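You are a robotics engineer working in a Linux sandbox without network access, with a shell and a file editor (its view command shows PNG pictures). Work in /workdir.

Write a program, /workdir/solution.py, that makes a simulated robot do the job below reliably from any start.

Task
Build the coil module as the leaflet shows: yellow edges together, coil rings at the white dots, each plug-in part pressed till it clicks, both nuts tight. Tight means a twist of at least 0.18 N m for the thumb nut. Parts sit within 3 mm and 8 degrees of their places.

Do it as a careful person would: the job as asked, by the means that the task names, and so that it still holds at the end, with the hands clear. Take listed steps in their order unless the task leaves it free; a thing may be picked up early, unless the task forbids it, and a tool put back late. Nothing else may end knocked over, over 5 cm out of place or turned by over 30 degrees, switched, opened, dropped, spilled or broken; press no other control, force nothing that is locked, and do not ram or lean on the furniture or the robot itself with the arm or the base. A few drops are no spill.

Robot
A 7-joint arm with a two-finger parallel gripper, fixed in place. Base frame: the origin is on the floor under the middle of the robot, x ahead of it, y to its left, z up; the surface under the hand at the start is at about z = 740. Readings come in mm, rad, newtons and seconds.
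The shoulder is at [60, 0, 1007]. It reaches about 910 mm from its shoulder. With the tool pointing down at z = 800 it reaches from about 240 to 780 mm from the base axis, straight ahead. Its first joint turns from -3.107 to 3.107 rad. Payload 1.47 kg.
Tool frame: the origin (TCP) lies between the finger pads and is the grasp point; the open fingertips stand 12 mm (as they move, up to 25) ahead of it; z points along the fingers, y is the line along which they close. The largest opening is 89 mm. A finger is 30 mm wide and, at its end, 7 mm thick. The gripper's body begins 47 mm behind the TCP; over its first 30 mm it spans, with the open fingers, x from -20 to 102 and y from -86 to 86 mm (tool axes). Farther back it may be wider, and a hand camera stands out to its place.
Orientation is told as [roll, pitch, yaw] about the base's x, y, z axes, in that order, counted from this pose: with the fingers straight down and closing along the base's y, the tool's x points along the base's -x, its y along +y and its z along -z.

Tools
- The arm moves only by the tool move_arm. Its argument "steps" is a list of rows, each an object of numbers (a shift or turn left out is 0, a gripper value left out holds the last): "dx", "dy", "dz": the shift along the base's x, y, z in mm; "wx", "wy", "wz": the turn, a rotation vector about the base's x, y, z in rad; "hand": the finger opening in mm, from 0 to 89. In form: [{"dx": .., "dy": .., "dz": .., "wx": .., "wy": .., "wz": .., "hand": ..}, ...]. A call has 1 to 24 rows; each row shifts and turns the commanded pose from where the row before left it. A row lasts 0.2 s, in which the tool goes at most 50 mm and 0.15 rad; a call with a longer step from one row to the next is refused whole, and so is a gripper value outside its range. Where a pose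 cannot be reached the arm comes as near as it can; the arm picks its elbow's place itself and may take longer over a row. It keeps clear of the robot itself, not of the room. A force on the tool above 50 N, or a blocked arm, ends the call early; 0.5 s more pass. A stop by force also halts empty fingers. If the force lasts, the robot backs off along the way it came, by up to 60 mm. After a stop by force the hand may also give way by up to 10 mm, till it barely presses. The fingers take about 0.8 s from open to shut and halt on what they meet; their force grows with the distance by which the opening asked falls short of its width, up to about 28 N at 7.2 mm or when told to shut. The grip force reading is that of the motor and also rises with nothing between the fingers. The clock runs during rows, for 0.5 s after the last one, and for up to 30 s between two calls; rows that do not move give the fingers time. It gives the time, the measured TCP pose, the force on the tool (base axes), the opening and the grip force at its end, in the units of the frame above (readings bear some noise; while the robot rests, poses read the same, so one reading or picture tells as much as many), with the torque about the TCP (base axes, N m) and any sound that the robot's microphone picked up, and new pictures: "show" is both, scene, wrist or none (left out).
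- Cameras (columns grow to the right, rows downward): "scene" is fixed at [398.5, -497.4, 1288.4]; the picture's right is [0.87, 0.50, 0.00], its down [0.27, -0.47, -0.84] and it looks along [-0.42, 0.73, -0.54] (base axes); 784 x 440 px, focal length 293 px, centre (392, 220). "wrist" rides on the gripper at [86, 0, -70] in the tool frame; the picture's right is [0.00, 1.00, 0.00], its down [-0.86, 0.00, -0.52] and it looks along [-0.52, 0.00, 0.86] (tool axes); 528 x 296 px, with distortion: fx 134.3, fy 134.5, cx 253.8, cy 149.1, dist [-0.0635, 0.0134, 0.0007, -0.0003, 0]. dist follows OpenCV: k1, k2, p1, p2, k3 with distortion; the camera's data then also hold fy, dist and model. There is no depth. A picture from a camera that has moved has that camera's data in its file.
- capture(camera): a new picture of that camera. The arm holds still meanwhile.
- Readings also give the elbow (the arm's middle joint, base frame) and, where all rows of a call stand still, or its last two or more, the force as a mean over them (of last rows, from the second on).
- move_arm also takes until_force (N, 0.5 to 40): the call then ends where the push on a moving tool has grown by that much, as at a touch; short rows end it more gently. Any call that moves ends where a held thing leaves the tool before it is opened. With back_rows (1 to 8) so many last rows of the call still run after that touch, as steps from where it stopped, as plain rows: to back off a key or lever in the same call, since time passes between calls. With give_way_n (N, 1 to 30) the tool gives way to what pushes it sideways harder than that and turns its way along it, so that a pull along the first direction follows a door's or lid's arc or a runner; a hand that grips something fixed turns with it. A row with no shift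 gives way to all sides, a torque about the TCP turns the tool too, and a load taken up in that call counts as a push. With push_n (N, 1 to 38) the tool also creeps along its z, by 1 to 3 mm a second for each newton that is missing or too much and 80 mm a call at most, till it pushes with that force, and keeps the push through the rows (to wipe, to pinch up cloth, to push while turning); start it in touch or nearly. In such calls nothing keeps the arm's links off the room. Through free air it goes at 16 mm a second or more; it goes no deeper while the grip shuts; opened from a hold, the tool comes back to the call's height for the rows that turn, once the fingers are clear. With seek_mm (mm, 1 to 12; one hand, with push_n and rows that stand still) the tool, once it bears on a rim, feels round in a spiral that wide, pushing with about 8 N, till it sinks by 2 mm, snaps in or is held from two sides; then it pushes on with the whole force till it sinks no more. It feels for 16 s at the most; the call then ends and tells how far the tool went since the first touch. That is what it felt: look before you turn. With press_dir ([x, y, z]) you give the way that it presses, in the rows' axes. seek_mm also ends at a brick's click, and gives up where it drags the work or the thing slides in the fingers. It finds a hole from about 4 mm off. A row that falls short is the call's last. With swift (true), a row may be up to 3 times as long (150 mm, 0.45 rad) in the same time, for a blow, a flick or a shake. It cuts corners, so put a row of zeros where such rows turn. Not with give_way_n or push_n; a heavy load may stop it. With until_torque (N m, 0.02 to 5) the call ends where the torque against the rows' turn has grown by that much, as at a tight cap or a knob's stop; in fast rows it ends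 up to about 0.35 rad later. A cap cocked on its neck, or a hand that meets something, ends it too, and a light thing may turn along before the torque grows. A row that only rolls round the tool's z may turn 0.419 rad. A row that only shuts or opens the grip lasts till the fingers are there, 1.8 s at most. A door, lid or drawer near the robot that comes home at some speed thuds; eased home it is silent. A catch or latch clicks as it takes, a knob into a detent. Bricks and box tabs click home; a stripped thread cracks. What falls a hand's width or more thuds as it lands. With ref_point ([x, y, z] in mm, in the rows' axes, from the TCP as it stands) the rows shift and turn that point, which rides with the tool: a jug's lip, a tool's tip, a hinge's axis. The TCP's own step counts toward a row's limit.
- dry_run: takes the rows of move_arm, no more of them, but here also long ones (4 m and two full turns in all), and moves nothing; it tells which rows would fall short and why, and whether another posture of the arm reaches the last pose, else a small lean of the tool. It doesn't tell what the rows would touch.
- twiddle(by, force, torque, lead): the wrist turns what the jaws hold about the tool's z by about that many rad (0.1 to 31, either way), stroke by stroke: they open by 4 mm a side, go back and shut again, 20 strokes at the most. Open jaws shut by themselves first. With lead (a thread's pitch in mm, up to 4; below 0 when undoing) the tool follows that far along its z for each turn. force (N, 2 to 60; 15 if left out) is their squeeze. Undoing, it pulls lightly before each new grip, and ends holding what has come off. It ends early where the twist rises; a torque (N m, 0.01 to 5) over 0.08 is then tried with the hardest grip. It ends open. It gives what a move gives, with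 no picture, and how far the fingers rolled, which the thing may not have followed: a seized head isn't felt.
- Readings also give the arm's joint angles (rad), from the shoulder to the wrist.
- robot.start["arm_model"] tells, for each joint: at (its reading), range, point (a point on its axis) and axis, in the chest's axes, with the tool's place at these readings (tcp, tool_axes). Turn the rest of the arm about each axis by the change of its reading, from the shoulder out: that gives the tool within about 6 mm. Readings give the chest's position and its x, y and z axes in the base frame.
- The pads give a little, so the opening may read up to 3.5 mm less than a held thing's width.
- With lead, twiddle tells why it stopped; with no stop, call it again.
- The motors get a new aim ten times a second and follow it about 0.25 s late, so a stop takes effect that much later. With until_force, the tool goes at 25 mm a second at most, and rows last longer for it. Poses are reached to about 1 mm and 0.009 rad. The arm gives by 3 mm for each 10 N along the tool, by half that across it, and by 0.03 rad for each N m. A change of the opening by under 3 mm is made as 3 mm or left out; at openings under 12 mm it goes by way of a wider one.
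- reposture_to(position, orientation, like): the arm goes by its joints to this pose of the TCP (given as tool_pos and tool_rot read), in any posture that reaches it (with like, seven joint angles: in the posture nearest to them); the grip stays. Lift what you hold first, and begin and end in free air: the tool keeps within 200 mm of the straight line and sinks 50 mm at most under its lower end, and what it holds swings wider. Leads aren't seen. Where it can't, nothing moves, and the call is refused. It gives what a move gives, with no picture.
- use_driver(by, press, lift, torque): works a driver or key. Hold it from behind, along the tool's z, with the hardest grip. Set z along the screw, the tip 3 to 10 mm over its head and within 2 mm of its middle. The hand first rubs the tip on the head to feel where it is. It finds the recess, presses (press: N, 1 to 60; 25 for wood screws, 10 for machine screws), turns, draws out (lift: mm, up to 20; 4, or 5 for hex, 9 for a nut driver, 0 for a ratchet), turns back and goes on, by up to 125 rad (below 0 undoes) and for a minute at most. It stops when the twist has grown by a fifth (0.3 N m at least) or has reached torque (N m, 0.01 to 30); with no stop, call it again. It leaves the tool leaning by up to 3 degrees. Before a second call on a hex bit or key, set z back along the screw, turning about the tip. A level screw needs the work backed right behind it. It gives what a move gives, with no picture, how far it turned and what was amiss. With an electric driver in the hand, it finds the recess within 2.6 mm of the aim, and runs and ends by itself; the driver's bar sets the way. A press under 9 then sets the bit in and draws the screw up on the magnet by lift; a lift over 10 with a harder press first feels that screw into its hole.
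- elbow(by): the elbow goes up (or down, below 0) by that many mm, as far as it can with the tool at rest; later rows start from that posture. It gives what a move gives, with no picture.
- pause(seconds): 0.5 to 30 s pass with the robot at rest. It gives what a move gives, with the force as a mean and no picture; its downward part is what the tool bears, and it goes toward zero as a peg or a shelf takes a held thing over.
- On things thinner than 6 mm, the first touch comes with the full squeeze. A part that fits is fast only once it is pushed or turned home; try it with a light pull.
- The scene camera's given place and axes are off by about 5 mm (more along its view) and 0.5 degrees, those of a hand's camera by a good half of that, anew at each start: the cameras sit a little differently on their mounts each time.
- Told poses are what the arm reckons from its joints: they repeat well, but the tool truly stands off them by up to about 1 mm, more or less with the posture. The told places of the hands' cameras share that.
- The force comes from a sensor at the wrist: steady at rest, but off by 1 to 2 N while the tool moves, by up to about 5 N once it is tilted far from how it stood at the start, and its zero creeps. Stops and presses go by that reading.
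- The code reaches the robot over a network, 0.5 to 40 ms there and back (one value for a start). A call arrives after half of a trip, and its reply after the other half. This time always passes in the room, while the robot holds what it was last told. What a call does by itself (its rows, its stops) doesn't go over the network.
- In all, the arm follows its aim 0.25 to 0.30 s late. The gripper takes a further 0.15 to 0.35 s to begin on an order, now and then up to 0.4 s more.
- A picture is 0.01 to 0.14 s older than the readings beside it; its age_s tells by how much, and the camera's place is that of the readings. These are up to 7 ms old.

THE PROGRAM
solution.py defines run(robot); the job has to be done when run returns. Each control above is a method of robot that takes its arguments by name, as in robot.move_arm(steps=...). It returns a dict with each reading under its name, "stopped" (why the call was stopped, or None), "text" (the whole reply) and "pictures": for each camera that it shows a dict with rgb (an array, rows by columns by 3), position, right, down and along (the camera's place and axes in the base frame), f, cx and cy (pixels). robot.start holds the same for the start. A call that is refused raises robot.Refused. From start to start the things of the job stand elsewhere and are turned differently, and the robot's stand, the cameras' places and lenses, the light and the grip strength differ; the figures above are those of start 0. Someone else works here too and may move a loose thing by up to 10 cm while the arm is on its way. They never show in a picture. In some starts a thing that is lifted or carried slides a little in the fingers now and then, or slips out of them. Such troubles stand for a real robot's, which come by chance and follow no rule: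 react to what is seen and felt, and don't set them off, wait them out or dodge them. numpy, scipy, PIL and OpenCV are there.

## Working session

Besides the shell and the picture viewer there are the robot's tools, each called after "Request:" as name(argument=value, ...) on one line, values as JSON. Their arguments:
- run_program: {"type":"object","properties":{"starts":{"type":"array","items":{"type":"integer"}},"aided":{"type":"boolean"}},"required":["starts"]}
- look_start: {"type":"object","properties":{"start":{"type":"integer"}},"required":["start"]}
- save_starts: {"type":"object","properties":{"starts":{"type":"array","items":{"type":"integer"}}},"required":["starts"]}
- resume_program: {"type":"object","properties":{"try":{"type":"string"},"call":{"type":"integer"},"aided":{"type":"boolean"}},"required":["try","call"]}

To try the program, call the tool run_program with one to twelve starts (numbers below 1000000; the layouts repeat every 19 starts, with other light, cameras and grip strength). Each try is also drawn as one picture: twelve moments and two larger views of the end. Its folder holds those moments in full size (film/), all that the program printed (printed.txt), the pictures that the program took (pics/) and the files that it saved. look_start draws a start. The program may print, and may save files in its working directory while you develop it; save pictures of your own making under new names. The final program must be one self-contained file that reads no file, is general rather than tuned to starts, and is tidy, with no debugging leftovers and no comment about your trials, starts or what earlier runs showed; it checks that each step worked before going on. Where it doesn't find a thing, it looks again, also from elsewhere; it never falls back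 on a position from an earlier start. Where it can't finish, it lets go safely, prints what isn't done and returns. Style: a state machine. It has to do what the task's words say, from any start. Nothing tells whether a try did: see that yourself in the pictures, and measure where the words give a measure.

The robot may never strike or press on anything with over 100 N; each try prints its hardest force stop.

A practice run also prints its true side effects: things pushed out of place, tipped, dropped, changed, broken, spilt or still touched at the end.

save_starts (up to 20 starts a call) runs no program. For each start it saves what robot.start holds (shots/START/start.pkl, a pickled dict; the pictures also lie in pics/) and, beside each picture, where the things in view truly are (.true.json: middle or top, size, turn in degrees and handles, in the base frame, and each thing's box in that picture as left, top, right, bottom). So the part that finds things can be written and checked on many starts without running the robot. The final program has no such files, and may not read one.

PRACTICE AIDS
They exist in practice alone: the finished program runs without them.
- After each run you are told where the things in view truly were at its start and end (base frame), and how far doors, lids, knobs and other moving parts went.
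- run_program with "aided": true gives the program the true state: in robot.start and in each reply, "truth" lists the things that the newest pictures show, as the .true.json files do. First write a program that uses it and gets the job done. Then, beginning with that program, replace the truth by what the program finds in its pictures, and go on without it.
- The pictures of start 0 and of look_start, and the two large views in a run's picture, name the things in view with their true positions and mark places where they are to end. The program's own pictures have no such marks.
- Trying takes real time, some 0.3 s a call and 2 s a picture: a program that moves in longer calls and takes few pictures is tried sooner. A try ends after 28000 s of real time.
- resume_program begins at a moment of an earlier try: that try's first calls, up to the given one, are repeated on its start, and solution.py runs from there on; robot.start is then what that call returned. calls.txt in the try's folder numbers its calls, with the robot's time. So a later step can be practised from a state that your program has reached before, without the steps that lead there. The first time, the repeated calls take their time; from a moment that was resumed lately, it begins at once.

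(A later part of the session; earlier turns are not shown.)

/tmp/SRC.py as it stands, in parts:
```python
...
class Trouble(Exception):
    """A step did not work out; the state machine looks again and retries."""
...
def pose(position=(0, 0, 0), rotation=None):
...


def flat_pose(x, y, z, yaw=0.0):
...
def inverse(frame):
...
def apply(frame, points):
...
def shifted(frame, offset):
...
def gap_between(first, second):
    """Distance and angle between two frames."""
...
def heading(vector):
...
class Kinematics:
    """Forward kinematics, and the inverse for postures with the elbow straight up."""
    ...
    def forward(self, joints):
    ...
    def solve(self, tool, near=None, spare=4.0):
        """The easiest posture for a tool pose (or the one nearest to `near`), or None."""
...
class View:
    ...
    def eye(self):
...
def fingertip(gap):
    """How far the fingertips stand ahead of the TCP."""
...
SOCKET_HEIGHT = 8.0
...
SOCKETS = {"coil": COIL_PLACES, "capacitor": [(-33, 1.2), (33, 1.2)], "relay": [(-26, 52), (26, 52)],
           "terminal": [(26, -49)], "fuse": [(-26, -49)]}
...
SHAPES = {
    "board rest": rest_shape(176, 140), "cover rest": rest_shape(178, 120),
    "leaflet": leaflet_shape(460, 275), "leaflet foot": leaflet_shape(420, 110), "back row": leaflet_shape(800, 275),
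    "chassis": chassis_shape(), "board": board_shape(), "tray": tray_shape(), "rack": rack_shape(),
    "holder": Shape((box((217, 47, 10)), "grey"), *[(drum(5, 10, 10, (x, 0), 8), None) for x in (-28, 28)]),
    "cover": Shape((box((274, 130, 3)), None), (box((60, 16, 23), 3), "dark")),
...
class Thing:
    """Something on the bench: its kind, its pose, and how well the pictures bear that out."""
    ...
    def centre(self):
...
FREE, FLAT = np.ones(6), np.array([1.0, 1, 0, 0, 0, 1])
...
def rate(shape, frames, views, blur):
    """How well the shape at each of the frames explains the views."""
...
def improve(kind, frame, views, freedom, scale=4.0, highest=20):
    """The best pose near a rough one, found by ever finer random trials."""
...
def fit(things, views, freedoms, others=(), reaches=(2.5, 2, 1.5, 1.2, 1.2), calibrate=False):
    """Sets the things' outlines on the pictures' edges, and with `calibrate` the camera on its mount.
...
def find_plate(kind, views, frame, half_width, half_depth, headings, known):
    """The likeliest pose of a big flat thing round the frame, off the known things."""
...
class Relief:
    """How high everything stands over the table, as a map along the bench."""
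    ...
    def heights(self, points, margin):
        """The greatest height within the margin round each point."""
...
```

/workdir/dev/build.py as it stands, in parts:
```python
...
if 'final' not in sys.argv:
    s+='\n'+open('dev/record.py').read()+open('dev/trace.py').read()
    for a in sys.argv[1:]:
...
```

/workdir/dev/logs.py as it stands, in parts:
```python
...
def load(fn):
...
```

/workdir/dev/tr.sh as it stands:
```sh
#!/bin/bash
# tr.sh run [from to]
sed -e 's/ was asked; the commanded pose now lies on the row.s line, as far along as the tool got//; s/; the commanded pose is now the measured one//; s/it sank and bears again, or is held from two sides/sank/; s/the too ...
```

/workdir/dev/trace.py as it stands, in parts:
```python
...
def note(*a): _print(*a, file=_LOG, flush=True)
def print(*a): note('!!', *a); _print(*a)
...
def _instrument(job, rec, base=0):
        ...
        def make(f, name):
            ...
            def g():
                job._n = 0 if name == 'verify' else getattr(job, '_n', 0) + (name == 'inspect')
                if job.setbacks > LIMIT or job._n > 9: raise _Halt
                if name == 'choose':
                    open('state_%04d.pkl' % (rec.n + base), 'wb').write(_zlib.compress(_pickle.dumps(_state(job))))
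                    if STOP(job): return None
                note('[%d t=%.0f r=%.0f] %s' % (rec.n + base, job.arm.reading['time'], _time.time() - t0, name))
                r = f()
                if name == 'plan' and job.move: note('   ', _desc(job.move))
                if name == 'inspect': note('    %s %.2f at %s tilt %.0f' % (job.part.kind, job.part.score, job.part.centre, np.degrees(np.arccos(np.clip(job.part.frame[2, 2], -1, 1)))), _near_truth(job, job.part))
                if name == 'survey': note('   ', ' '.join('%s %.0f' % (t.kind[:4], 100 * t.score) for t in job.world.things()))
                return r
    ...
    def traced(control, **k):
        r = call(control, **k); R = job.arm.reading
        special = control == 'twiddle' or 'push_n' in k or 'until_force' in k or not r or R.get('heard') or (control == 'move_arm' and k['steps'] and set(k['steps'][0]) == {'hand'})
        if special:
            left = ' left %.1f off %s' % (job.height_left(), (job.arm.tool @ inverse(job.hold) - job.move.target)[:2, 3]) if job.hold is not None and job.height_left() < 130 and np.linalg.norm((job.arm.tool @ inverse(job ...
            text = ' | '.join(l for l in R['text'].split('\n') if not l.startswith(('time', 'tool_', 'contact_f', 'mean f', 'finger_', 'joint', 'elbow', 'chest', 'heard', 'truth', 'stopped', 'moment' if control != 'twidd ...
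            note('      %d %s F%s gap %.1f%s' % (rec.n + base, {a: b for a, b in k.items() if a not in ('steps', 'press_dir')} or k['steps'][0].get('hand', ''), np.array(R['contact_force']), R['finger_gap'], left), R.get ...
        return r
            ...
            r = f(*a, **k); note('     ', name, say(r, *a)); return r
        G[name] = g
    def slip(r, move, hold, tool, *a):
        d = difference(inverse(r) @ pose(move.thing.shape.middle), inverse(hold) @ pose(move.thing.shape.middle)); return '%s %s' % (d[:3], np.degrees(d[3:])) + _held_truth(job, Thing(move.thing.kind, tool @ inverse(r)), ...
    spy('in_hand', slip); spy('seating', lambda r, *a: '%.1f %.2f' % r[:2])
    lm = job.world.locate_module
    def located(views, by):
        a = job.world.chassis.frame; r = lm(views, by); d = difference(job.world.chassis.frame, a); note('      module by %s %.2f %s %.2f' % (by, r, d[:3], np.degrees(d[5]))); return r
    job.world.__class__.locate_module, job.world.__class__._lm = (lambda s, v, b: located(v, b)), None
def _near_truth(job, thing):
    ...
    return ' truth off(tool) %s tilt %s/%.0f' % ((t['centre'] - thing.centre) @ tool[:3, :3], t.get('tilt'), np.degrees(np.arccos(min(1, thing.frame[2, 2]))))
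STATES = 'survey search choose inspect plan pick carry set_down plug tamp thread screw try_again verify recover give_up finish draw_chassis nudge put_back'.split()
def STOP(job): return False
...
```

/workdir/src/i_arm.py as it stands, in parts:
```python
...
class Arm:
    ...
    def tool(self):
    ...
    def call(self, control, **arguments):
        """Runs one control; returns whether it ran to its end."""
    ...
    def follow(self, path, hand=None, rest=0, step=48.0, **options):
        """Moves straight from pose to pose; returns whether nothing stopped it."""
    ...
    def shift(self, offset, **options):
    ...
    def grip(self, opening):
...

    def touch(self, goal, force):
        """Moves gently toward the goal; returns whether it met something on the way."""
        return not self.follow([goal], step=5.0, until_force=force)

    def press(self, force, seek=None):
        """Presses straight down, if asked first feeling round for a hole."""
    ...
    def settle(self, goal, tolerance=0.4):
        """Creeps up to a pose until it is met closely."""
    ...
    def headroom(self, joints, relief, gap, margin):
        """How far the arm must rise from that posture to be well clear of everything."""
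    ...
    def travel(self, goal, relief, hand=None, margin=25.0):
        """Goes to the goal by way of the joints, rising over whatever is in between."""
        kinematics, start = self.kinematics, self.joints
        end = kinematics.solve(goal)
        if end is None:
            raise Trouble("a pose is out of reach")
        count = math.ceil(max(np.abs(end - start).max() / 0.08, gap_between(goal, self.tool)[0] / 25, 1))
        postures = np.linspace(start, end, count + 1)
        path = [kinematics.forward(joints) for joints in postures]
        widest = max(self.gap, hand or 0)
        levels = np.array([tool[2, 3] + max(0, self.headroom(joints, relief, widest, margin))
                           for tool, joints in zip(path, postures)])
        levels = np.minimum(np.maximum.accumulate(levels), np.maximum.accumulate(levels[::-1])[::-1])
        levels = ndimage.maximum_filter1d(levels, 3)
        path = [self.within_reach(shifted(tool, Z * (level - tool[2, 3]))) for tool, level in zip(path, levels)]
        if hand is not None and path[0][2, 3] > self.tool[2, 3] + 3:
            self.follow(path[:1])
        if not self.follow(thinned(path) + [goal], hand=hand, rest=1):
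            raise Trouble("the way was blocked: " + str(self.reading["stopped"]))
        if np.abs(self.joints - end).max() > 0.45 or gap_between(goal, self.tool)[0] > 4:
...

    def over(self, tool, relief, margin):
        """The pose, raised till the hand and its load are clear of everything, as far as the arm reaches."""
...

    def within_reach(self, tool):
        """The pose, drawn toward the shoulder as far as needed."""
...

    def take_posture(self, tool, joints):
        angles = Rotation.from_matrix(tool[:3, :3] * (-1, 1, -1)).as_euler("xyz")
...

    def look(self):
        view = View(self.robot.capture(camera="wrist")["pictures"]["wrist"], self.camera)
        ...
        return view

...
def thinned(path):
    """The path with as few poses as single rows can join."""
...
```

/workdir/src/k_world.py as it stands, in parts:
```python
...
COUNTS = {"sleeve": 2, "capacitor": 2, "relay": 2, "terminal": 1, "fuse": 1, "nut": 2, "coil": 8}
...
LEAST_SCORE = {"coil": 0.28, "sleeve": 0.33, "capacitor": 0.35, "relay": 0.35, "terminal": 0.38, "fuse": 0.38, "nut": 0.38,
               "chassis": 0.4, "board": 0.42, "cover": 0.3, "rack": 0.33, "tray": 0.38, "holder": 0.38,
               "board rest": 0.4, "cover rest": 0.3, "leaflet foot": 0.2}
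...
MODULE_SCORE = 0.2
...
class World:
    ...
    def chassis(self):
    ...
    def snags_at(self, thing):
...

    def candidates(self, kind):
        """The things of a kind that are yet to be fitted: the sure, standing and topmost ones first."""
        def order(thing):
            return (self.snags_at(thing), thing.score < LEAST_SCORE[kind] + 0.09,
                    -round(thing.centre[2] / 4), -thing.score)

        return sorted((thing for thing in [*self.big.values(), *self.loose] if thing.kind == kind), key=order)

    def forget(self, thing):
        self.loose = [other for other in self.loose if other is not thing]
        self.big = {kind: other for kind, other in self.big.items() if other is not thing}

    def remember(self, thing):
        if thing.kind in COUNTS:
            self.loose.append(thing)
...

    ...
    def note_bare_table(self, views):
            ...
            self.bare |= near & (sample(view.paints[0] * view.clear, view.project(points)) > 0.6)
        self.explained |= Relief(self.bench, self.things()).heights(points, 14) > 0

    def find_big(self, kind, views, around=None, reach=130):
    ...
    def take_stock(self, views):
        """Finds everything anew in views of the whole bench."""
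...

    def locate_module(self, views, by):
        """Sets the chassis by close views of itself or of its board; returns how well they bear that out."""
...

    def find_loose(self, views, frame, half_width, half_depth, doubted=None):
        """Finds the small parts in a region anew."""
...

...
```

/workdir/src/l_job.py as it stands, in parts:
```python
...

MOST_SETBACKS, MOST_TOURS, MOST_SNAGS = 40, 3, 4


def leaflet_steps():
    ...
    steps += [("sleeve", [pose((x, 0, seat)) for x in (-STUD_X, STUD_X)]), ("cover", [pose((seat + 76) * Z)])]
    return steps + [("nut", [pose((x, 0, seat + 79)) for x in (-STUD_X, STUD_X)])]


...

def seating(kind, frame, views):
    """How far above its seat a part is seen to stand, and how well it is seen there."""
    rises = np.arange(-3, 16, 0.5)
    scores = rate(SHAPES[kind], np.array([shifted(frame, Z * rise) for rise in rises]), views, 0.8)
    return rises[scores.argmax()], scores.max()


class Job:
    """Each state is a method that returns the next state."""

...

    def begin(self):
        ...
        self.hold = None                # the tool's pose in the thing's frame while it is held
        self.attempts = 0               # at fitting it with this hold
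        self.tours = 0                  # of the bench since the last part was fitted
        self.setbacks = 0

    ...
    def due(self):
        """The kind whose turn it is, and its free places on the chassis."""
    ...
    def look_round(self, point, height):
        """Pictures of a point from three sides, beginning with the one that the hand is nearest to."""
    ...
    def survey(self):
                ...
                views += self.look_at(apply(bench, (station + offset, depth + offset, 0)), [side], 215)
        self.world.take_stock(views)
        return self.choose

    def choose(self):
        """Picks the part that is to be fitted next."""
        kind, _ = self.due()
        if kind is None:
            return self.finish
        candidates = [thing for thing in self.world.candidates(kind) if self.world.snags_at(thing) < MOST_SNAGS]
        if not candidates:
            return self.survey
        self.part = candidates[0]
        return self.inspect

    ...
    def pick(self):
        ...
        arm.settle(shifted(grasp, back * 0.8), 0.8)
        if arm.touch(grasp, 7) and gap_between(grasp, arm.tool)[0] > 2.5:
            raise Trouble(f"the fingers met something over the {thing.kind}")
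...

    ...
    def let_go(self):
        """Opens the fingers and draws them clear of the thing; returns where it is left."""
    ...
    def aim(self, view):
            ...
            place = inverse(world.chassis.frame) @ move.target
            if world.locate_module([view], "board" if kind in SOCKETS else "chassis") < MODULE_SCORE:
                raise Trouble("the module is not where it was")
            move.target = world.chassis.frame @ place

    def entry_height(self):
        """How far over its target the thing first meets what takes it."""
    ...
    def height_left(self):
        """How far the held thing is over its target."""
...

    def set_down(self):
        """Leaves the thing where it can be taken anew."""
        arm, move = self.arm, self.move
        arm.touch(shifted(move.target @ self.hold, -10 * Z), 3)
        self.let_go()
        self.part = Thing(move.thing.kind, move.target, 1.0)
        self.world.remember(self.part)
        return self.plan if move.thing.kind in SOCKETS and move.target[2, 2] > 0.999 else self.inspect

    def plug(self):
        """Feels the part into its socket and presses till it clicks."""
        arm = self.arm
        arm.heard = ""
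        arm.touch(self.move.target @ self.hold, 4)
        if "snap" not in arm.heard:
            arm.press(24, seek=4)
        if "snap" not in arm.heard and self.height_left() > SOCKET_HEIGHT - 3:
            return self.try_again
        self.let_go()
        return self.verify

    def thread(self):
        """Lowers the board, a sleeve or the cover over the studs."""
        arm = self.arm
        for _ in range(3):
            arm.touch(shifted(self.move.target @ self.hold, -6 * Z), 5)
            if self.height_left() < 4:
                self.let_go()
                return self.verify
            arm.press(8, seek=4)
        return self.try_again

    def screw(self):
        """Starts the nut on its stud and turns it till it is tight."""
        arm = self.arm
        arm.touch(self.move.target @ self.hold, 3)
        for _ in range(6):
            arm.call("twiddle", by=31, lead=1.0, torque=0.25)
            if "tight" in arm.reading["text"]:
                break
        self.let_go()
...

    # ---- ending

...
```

```bash
cd /workdir; export OMP_NUM_THREADS=1; cat > dev/ed.py <<'E'
def sub(f,a,b):
    f='/workdir/'+f
    s=open(f).read(); assert s.count(a)==1,(f,s.count(a),a); open(f,'w').write(s.replace(a,b))
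def between(f,a,b,new):
    f='/workdir/'+f
    s=open(f).read(); assert s.count(a)==1,(f,s.count(a),a); i=s.index(a); j=s.index(b,i+1) if b else len(s); open(f,'w').write(s[:i]+new+s[j:])
E
cat > dev/x.py <<'E'
from base import *
L=load('runs/019_start0/log.pkl');kin=Kinematics(L[0][2])
for i in (36,71,84):
    a=np.array(L[i-1][2]['joint angles']);b=np.array(L[i][1]['like'])
    print(np.array([kin.forward(q)[:3,3]-kin.forward(a)[:3,3] for q in np.linspace(a,b,5)]).round(0).tolist())
E
python dev/x.py; cd dev; python - <<'E'
from ed import *
A='src/i_arm.py'
sub(A,'''    def touch(self, goal, force):
        """Moves gently toward the goal; returns whether it met something on the way."""
        return not self.follow([goal], step=5.0, until_force=force)''','''    def touch(self, goal, force, step=2.0):
        """Moves gently toward the goal; returns whether it met something on the way."""
        return not self.follow([goal], step=step, until_force=force)''')
between(A,'        if not self.follow(thinned(path) + [goal], hand=hand, rest=1):','    def over(','''        self.go(thinned(path), hand=hand)
        self.mend_posture(path[-1], relief)
        if gap_between(goal, self.tool)[0] > 3:
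            self.go([goal])

    def go(self, path, hand=None):
        if not self.follow(path, hand=hand, rest=1):
            raise Trouble(f"the way was blocked: {self.reading['stopped']}")

    def mend_posture(self, tool, relief):
        """Brings the elbow back up if it has strayed, high enough for the hand's swing."""
        joints = self.kinematics.solve(tool, spare=0)
        if joints is None or np.abs(self.joints - joints).max() < 0.45 and gap_between(tool, self.tool)[0] < 4:
            return
        rise = max(self.headroom(between, relief, self.gap, 45) for between in np.linspace(self.joints, joints, 9))
        high = self.within_reach(shifted(tool, Z * max(0, rise)))
        joints = self.kinematics.solve(high, near=joints, spare=0)
        if joints is None:
            return
        if rise > 3:
            self.go([high])
        angles = Rotation.from_matrix(high[:3, :3] * (-1, 1, -1)).as_euler("xyz")
        if not self.call("reposture_to", position=high[:3, 3].tolist(), orientation=angles.tolist(), like=joints.tolist()):
            raise Trouble("the arm met something as it changed its posture")
        if rise > 3:
            self.go([tool])

''')
between(A,'    def take_posture(','    def look(self)','')
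W='src/k_world.py'
between(W,'    def candidates(self, kind):','    def remember(','''    def candidates(self, kind):
        """The things of a kind that are yet to be fitted: the sure, standing and topmost ones first."""
        things = sorted((thing for thing in [*self.big.values(), *self.loose] if thing.kind == kind), key=lambda thing: -thing.score)
        spare = things[COUNTS.get(kind, 1) - sum(fitted == kind for fitted, _ in self.fitted):]
        return sorted(things, key=lambda thing: (self.snags_at(thing) + 2 * (thing in spare),
                                                 thing.score < LEAST_SCORE[kind] + 0.09, -round(thing.centre[2] / 4)))

    def forget(self, thing):
        self.loose = [other for other in self.loose if other is not thing]
        if self.big.get(thing.kind) is thing:
            del self.big[thing.kind]
            self.explained &= self.covered([thing]) <= self.covered(self.things())

''')
sub(W,'''        self.explained |= Relief(self.bench, self.things()).heights(points, 14) > 0
''','''        self.explained |= self.covered(self.things())

    def covered(self, things):
        """The cells of the table that lie under the things or right beside them."""
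        return Relief(self.bench, things).heights(apply(self.bench, self.cells), 14) > 0
''')
between(W,'    def locate_module(','    def find_loose(','''    def locate_module(self, views, by, wide=False):
        """Sets the chassis by close views of itself or of its board; returns how well they bear that out."""
        place = dict(self.fitted).get(by, np.eye(4))
        found = Thing(by, self.chassis.frame @ place)
        found.score = rate(found.shape, found.frame[None], views, 0.8)[0]
        rival = improve(by, found.frame, views, FLAT, 3.0, 30)
        if wide and rival.score < LEAST_SCORE[by]:
            rival = find_plate(by, views, self.chassis.frame, 130, 130, np.arange(-90, 91, 6), []) or rival
        if rival.score > found.score + 0.06:
            found = rival
        if found.score > MODULE_SCORE:
            fit([found], views, [FREE], [thing for thing in self.things() if thing.kind != by], (2, 1.5, 1.2, 1.2))
            frame = found.frame @ inverse(place)
            self.chassis.frame = flat_pose(*frame[:3, 3], heading(frame[:3, 0]))
        return found.score

''')
J='src/l_job.py'
sub(J,'pose((x, 0, seat + 79))','pose((x, 0, seat + 82))')
between(J,'def seating(','class Job','''def seating(kind, frame, views):
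    """How far above its seat a part is seen to stand, and how well it is seen there."""
    rises = np.arange(-3, 30, 0.5)
    scores = rate(SHAPES[kind], np.array([shifted(frame, Z * rise) for rise in rises]), views, 0.8)
    best = np.argmax(scores - 0.04 * (rises > 3))
    return rises[best], scores[best]


''')
sub(J,'''        self.world.take_stock(views)
        return self.choose
''','''        self.world.take_stock(views)
        return self.find_module

    def find_module(self):
        """Looks at the chassis from near, and follows it if it has been moved."""
        world = self.world
        views = self.look_round(world.chassis.frame[:3, 3], 220)
        if world.locate_module(views, "board" if world.fitted else "chassis", wide=True) < MODULE_SCORE:
            return self.survey
        self.module_doubted = False
        return self.choose
''')
sub(J,'''        self.attempts = 0               # at fitting it with this hold
''','''        self.attempts = 0               # at fitting it with this hold
        self.module_doubted = False
''')
sub(J,'''            return self.finish
        candidates''','''            return self.finish
        if self.module_doubted:
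            return self.find_module
        candidates''')
sub(J,'if arm.touch(grasp, 7) and','if arm.touch(grasp, 6, 4.0) and')
sub(J,'''            if world.locate_module([view], "board" if kind in SOCKETS else "chassis") < MODULE_SCORE:
''','''            if world.locate_module([view], "board" if kind in SOCKETS else "chassis") < MODULE_SCORE:
                self.module_doubted = True
''')
between(J,'    def set_down(self):','    # ---- ending','''    def set_down(self):
        """Leaves the thing where it can be taken anew."""
        arm, move = self.arm, self.move
        arm.touch(shifted(move.target @ self.hold, -10 * Z), 3)
        self.let_go()
        self.part = Thing(move.thing.kind, move.target, 1.0)
        self.world.remember(self.part)
        if self.module_doubted:
            return self.choose
        return self.plan if move.thing.kind in SOCKETS and move.target[2, 2] > 0.999 else self.inspect

    def plug(self):
        """Feels the part into its socket and presses till it clicks."""
        arm = self.arm
        arm.heard = ""
        arm.touch(self.move.target @ self.hold, 4)
        for force, seek in ((24, 4), (32, None)):
            if "snap" not in arm.heard and (seek or self.height_left() < SOCKET_HEIGHT - 2):
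                arm.press(force, seek)
        if "snap" not in arm.heard:
            return self.try_again
        self.let_go()
        return self.count_in

    def thread(self):
        """Lowers the board, a sleeve or the cover over the studs."""
        arm, sought = self.arm, False
        for _ in range(6):
            before = self.height_left()
            arm.touch(shifted(self.move.target @ self.hold, -6 * Z), 5, 4.0)
            if self.height_left() < 4:
                self.let_go()
                return self.verify
            if self.height_left() > self.entry_height() - 7:
                if sought:
                    break
                sought = True
                arm.press(8, seek=4)
            elif self.height_left() > before - 5:
                arm.press(10)
        return self.try_again

    def screw(self):
        """Starts the nut on its stud and turns it till it is tight."""
        arm = self.arm
        arm.touch(self.move.target @ self.hold, 3)
        arm.press(6, seek=3 if self.height_left() > self.entry_height() - 2 else None)
        if self.height_left() > self.entry_height() - 1:
            return self.try_again
        tight = False
        for _ in range(6):
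            if not tight and self.height_left() > -3:
                arm.call("twiddle", by=25, lead=THREAD_PITCH, torque=NUT_TORQUE)
                tight = "torque asked" in (arm.reading["stopped"] or "")
        nut = self.let_go()
        if not tight:
            self.part = nut
            self.world.remember(nut)
            raise Trouble("the nut did not get tight")
        return self.verify

    def try_again(self):
        """Lifts the thing off and lines it up once more."""
        self.attempts += 1
        self.arm.shift(Z * (self.entry_height() + 10 - self.height_left()), step=8.0)
        if self.attempts >= (1 if self.move.thing.kind == "board" else 3):
            self.module_doubted = True
            raise Trouble(f"the {self.move.thing.kind} does not go in")
        return self.carry

    def verify(self):
        """Checks by sight that the part sits in its place."""
        kind, target = self.move.thing.kind, self.move.target
        rise, score = seating(kind, target, [self.arm.look()])
        if score < 0.8 * LEAST_SCORE[kind] or rise > 3:
            rise, score = seating(kind, target, self.look_round(apply(target, SHAPES[kind].middle), 220))
        if score < 0.6 * LEAST_SCORE[kind] or rise > 3:
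            self.part = Thing(kind, shifted(target, Z * rise), 1.0)
            self.world.remember(self.part)
            self.module_doubted = True
            raise Trouble(f"the {kind} is not seen in its place")
        return self.count_in

    def count_in(self):
        world = self.world
        place = min(self.due()[1], key=lambda place: gap_between(world.chassis.frame @ place, self.move.target)[0])
        world.fitted.append((self.move.thing.kind, place))
        self.tours = 0
        return self.choose

''')
sub(J,'MOST_SETBACKS, MOST_TOURS, MOST_SNAGS = 40, 3, 4\n','MOST_SETBACKS, MOST_TOURS, MOST_SNAGS = 40, 3, 4\nTHREAD_PITCH, NUT_TORQUE = 1.0, 0.27\n')
T='dev/trace.py'
sub(T,"def located(views, by):","def located(views, by, **k):")
sub(T,"r = lm(views, by);","r = lm(views, by, **k);")
sub(T,"(lambda s, v, b: located(v, b))","(lambda s, v, b, **k: located(v, b, **k))")
sub(T,"job._n = 0 if name == 'verify'","job._n = 0 if name == 'count_in'")
sub(T,"STATES = 'survey search","STATES = 'survey find_module count_in search")
sub(T,"special = control == 'twiddle' or","k = {} if control == 'reposture_to' else k\n        special = control == 'twiddle' or")
sub(T,"or k['steps'][0].get('hand', '')","or (k['steps'][0].get('hand', '') if k else control)")
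sub('dev/tr.sh',r'carry\|verify',r'carry\|verify\|count_in')
E
cd ..; cat > dev/subset.py <<'E'
def SETUP(job):
    job.steps = [s for s in job.steps if s[0] in ('board', 'fuse')]
def _plug(self):
    arm = self.arm; arm.heard = ''
    arm.touch(self.move.target @ self.hold, 3, 1.5)
    for force, seek in ((6, None), (12, None), (18, None), (24, None), (30, None), (24, 2)):
        if 'snap' in arm.heard: break
        arm.press(force, seek)
    self.let_go()
    if 'snap' not in arm.heard:
        top = apply(self.move.target, Z * self.move.thing.shape.extremes[:, 2].max())
        arm.grip(0)
        goal = pose(top + Z * (fingertip(0) - 3), arm.tool[:3, :3])
        arm.settle(shifted(goal, 14 * Z))
        arm.touch(goal, 4); note('top at', arm.tool[2, 3] - goal[2, 3] - 3)
        for force in (12, 22, 30, 38):
            if 'snap' in arm.heard: break
            arm.press(force); note('top at', arm.tool[2, 3] - goal[2, 3] - 3)
        arm.shift(Z * 25); arm.grip(20)
    self.look_round(self.move.target[:3, 3], 130)
    return self.count_in
_plug.__name__ = 'plug'; Job.plug = _plug
LIMIT = 2
E
python dev/build.py skip=018_start0,018_start2,018_start3,018_start11 subset.py
```

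```text
[[0.0, 0.0, 0.0], [10.0, 22.0, -47.0], [19.0, 32.0, -56.0], [19.0, 22.0, -36.0], [0.0, 0.0, 0.0]]
[[0.0, 0.0, 0.0], [-13.0, -5.0, -23.0], [-18.0, -5.0, -31.0], [-13.0, -2.0, -23.0], [-0.0, 1.0, -0.0]]
[[0.0, 0.0, 0.0], [-5.0, -1.0, -9.0], [-6.0, -1.0, -11.0], [-5.0, -0.0, -8.0], [0.0, 1.0, 0.0]]
```

Request:
run_program(starts=[0,2,3,11], aided=true)

```text
start 0: the program ran to its end; ended at 210 s after 113 calls; force stops 0; side effects: none; picture: runs/020_start0/film.png
truly, at the start (base frame, mm): module chassis middle [455.0, 424.0, 796.0], turned -43.0 degrees; circuit board middle [259.0, 731.0, 773.0], turned -123.0 degrees; spacer sleeve middle [283.0, 321.0, 788.0], turned -44.0 degrees; spacer sleeve middle [412.0, 196.0, 788.0], turned -44.0 degrees; guard cover middle [758.0, 196.0, 772.0], turned 135.0 degrees; plug-in coil middle [-46.0, 587.0, 747.0], turned 23.0 degrees; plug-in coil middle [-10.0, 512.0, 747.0], turned -159.0 degrees; plug-in coil middle [105.0, 485.0, 783.0], turned -47.0 degrees; plug-in coil middle [118.0, 404.0, 751.0], turned -46.0 degrees; plug-in coil middle [55.0, 608.0, 783.0], turned -47.0 degrees; plug-in coil middle [97.0, 563.0, 783.0], turned -47.0 degrees; plug-in coil middle [140.0, 518.0, 783.0], turned -47.0 degrees; plug-in coil middle [208.0, 477.0, 754.0], turned -39.0 degrees; capacitor middle [684.0, 81.0, 749.0], turned -162.0 degrees; capacitor middle [595.0, 7.0, 749.0], turned 176.0 degrees; relay middle [365.0, 333.0, 746.0], turned -49.0 degrees
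truly, at the end (base frame, mm): module chassis middle [455.0, 424.0, 796.0], turned -43.0 degrees; circuit board middle [454.0, 425.0, 776.0], turned -43.0 degrees; spacer sleeve middle [283.0, 321.0, 788.0], turned -44.0 degrees; spacer sleeve middle [412.0, 196.0, 788.0], turned -44.0 degrees; guard cover middle [758.0, 196.0, 772.0], turned 135.0 degrees; plug-in coil middle [-46.0, 587.0, 747.0], turned 23.0 degrees; plug-in coil middle [-10.0, 512.0, 747.0], turned -159.0 degrees; plug-in coil middle [105.0, 485.0, 783.0], turned -47.0 degrees; plug-in coil middle [118.0, 404.0, 751.0], turned -46.0 degrees; plug-in coil middle [55.0, 608.0, 783.0], turned -47.0 degrees; plug-in coil middle [97.0, 563.0, 783.0], turned -47.0 degrees; plug-in coil middle [140.0, 518.0, 783.0], turned -47.0 degrees; plug-in coil middle [208.0, 477.0, 754.0], turned -39.0 degrees; capacitor middle [684.0, 81.0, 749.0], turned -162.0 degrees; capacitor middle [595.0, 7.0, 749.0], turned 176.0 degrees; relay middle [365.0, 333.0, 746.0], turned -49.0 degrees
The coil module is built.

start 2: the program ran to its end; ended at 455 s after 225 calls; force stops 0; side effects: none; picture: runs/020_start2/film.png
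truly, at the start (base frame, mm): module chassis middle [448.0, 444.0, 796.0], turned -41.0 degrees; circuit board middle [244.0, 767.0, 774.0], turned 163.0 degrees; spacer sleeve middle [262.0, 353.0, 788.0], turned -45.0 degrees; spacer sleeve middle [389.0, 226.0, 788.0], turned -45.0 degrees; guard cover middle [802.0, 230.0, 770.0], turned 12.0 degrees; plug-in coil middle [-4.0, 548.0, 747.0], turned -169.0 degrees; plug-in coil middle [91.0, 523.0, 783.0], turned -45.0 degrees; plug-in coil middle [61.0, 450.0, 747.0], turned -29.0 degrees; plug-in coil middle [155.0, 355.0, 747.0], turned -96.0 degrees; plug-in coil middle [81.0, 601.0, 783.0], turned -45.0 degrees; plug-in coil middle [125.0, 557.0, 783.0], turned -45.0 degrees; plug-in coil middle [168.0, 513.0, 783.0], turned -45.0 degrees; plug-in coil middle [247.0, 428.0, 753.0], turned -123.0 degrees; capacitor middle [511.0, 18.0, 749.0], turned 127.0 degrees; capacitor middle [303.0, 396.0, 749.0], turned 165.0 degrees; relay middle [574.0, 78.0, 756.0], turned -144.0 degrees
truly, at the end (base frame, mm): module chassis middle [448.0, 444.0, 796.0], turned -41.0 degrees; circuit board middle [447.0, 444.0, 776.0], turned -41.0 degrees; spacer sleeve middle [262.0, 353.0, 788.0], turned -45.0 degrees; spacer sleeve middle [389.0, 226.0, 788.0], turned -45.0 degrees; guard cover middle [802.0, 230.0, 770.0], turned 12.0 degrees; plug-in coil middle [-4.0, 548.0, 747.0], turned -169.0 degrees; plug-in coil middle [91.0, 523.0, 783.0], turned -45.0 degrees; plug-in coil middle [61.0, 450.0, 747.0], turned -29.0 degrees; plug-in coil middle [155.0, 355.0, 747.0], turned -96.0 degrees; plug-in coil middle [81.0, 601.0, 783.0], turned -45.0 degrees; plug-in coil middle [125.0, 557.0, 783.0], turned -45.0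 degrees; plug-in coil middle [168.0, 513.0, 783.0], turned -45.0 degrees; plug-in coil middle [247.0, 428.0, 753.0], turned -123.0 degrees; capacitor middle [511.0, 18.0, 749.0], turned 127.0 degrees; capacitor middle [303.0, 396.0, 749.0], turned 165.0 degrees; relay middle [574.0, 78.0, 756.0], turned -144.0 degrees
pick: the fuse is not as it was seen
the fuse is not where it was
The coil module is built.

start 3: the program ran to its end; ended at 508 s after 270 calls; force stops 0; side effects: none; picture: runs/020_start3/film.png
truly, at the start (base frame, mm): module chassis middle [436.0, 444.0, 796.0], turned -50.0 degrees; circuit board middle [213.0, 719.0, 776.0], turned 134.0 degrees; spacer sleeve middle [213.0, 408.0, 788.0], turned -35.0 degrees; spacer sleeve middle [361.0, 305.0, 788.0], turned -35.0 degrees; guard cover middle [751.0, 333.0, 765.0], turned -147.0 degrees; plug-in coil middle [-65.0, 590.0, 747.0], turned 147.0 degrees; plug-in coil middle [57.0, 561.0, 783.0], turned -37.0 degrees; plug-in coil middle [106.0, 523.0, 783.0], turned -37.0 degrees; plug-in coil middle [101.0, 462.0, 748.0], turned -6.0 degrees; plug-in coil middle [37.0, 636.0, 783.0], turned -37.0 degrees; plug-in coil middle [86.0, 599.0, 783.0], turned -37.0 degrees; plug-in coil middle [135.0, 561.0, 783.0], turned -37.0 degrees; plug-in coil middle [185.0, 523.0, 783.0], turned -37.0 degrees; capacitor middle [450.0, 92.0, 749.0], turned -142.0 degrees; capacitor middle [359.0, 145.0, 749.0], turned -166.0 degrees; relay middle [252.0, 278.0, 746.0], turned -40.0 degrees
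truly, at the end (base frame, mm): module chassis middle [436.0, 444.0, 796.0], turned -50.0 degrees; circuit board middle [435.0, 445.0, 776.0], turned -50.0 degrees; spacer sleeve middle [213.0, 408.0, 788.0], turned -35.0 degrees; spacer sleeve middle [361.0, 305.0, 788.0], turned -35.0 degrees; guard cover middle [751.0, 333.0, 765.0], turned -147.0 degrees; plug-in coil middle [-65.0, 590.0, 747.0], turned 147.0 degrees; plug-in coil middle [57.0, 561.0, 783.0], turned -37.0 degrees; plug-in coil middle [106.0, 523.0, 783.0], turned -37.0 degrees; plug-in coil middle [101.0, 462.0, 748.0], turned -6.0 degrees; plug-in coil middle [37.0, 636.0, 783.0], turned -37.0 degrees; plug-in coil middle [86.0, 599.0, 783.0], turned -37.0 degrees; plug-in coil middle [135.0, 561.0, 783.0], turned -37.0 degrees; plug-in coil middle [185.0, 523.0, 783.0], turned -37.0 degrees; capacitor middle [450.0, 92.0, 749.0], turned -142.0 degrees; capacitor middle [359.0, 145.0, 749.0], turned -166.0 degrees; relay middle [252.0, 278.0, 746.0], turned -40.0 degrees

start 11: the program ran to its end; ended at 617 s after 274 calls; force stops 0; side effects: none; picture: runs/020_start11/film.png
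truly, at the start (base frame, mm): module chassis middle [414.0, 403.0, 796.0], turned -43.0 degrees; circuit board middle [206.0, 648.0, 776.0], turned -52.0 degrees; spacer sleeve middle [237.0, 323.0, 788.0], turned -43.0 degrees; spacer sleeve middle [369.0, 201.0, 788.0], turned -43.0 degrees; guard cover middle [670.0, 173.0, 767.0], turned 44.0 degrees; plug-in coil middle [-57.0, 477.0, 745.0], turned -43.0 degrees; plug-in coil middle [-1.0, 438.0, 747.0], turned -49.0 degrees; plug-in coil middle [73.0, 395.0, 752.0], turned -103.0 degrees; plug-in coil middle [146.0, 358.0, 750.0], turned -117.0 degrees; plug-in coil middle [37.0, 600.0, 752.0], turned 38.0 degrees; plug-in coil middle [92.0, 521.0, 783.0], turned -43.0 degrees; plug-in coil middle [138.0, 479.0, 783.0], turned -43.0 degrees; plug-in coil middle [229.0, 393.0, 752.0], turned -141.0 degrees; capacitor middle [400.0, 185.0, 749.0], turned -18.0 degrees; capacitor middle [316.0, 125.0, 749.0], turned -70.0 degrees; relay middle [534.0, 264.0, 746.0], turned -12.0 degrees
truly, at the end (base frame, mm): module chassis middle [414.0, 403.0, 796.0], turned -43.0 degrees; circuit board middle [414.0, 403.0, 776.0], turned -43.0 degrees; spacer sleeve middle [237.0, 323.0, 788.0], turned -43.0 degrees; spacer sleeve middle [369.0, 201.0, 788.0], turned -43.0 degrees; guard cover middle [670.0, 173.0, 767.0], turned 44.0 degrees; plug-in coil middle [-57.0, 477.0, 745.0], turned -43.0 degrees; plug-in coil middle [-1.0, 438.0, 747.0], turned -49.0 degrees; plug-in coil middle [73.0, 395.0, 752.0], turned -103.0 degrees; plug-in coil middle [146.0, 358.0, 750.0], turned -117.0 degrees; plug-in coil middle [37.0, 600.0, 752.0], turned 38.0 degrees; plug-in coil middle [92.0, 521.0, 783.0], turned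 -43.0 degrees; plug-in coil middle [138.0, 479.0, 783.0], turned -43.0 degrees; plug-in coil middle [229.0, 393.0, 752.0], turned -141.0 degrees; capacitor middle [400.0, 185.0, 749.0], turned -18.0 degrees; capacitor middle [316.0, 125.0, 749.0], turned -70.0 degrees; relay middle [534.0, 264.0, 746.0], turned -12.0 degrees
pick: the fuse is not as it was seen
the fuse is not where it was
there is no way to take the fuse as it lies
there is no way to take the fuse as it lies
there is no way to take the fuse as it lies
there is no way to take the fuse as it lies
The coil module is built.
```

```bash
cd /workdir; ls; ls dev src; cat dev/tr.sh; cat dev/subset.py; wc -l src/*
```

```text
dev
mont.py
old
pics
runs
shots
solution.py
src
start0
v
dev:
back.py
bare0.pkl
bare1.pkl
bare11.pkl
bare12.pkl
bare13.pkl
bare16.pkl
bare18.pkl
bare2.pkl
bare3.pkl
bare4.pkl
bare5.pkl
bare7.pkl
base.py
benches.py
big.pkl
build.py
bundle.py
cam.py
d1.py
dims.py
ed.py
exp1.py
exp2.py
exp3.py
exp_orbit.py
exparm.py
explib.py
fake.py
fit_big.py
fit_ch.py
fit_rest.py
fit_small.py
logs.py
mosaic.py
mount11.pkl
mount11b.pkl
record.py
st11.py
stock0.pkl
stock1.pkl
stock11.pkl
stock12.pkl
stock13.pkl
stock16.pkl
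stock18.pkl
stock2.pkl
stock3.pkl
stock4.pkl
stock5.pkl
stock7.pkl
subset.py
survey1.py
survey2.py
t_bench.py
t_moves.py
t_paint.py
t_plan.py
t_plates.py
t_rest.py
t_stock.py
tr.sh
trace.py
truth.json
x.py

src:
a_geometry.py
b_kinematics.py
c_shapes.py
d_view.py
e_hand.py
f_models.py
g_search.py
h_relief.py
i_arm.py
j_grasps.py
k_world.py
l_job.py
#!/bin/bash
# tr.sh run [from to]
sed -e 's/ was asked; the commanded pose now lies on the row.s line, as far along as the tool got//; s/; the commanded pose is now the measured one//; s/it sank and bears again, or is held from two sides/sank/; s/the tool went since the first touch:/went/; s/until_force/uf/; s/ truth off/ TO/' runs/$1/trace.txt | grep -v "^\[.*\(choose\|plan\|pick\|carry\|verify\|count_in\)$" | cut -c1-${W:-190} | sed -n "${2:-1},${3:-9999}p"
def SETUP(job):
    job.steps = [s for s in job.steps if s[0] in ('board', 'fuse')]
def _plug(self):
    arm = self.arm; arm.heard = ''
    arm.touch(self.move.target @ self.hold, 3, 1.5)
    for force, seek in ((6, None), (12, None), (18, None), (24, None), (30, None), (24, 2)):
        if 'snap' in arm.heard: break
        arm.press(force, seek)
    self.let_go()
    if 'snap' not in arm.heard:
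        top = apply(self.move.target, Z * self.move.thing.shape.extremes[:, 2].max())
        arm.grip(0)
        goal = pose(top + Z * (fingertip(0) - 3), arm.tool[:3, :3])
        arm.settle(shifted(goal, 14 * Z))
        arm.touch(goal, 4); note('top at', arm.tool[2, 3] - goal[2, 3] - 3)
        for force in (12, 22, 30, 38):
            if 'snap' in arm.heard: break
            arm.press(force); note('top at', arm.tool[2, 3] - goal[2, 3] - 3)
        arm.shift(Z * 25); arm.grip(20)
    self.look_round(self.move.target[:3, 3], 130)
    return self.count_in
_plug.__name__ = 'plug'; Job.plug = _plug
LIMIT = 2
  115 src/a_geometry.py
   86 src/b_kinematics.py
  127 src/c_shapes.py
  165 src/d_view.py
   48 src/e_hand.py
  120 src/f_models.py
  201 src/g_search.py
   55 src/h_relief.py
  173 src/i_arm.py
  174 src/j_grasps.py
  269 src/k_world.py
  378 src/l_job.py
 1911 total
```

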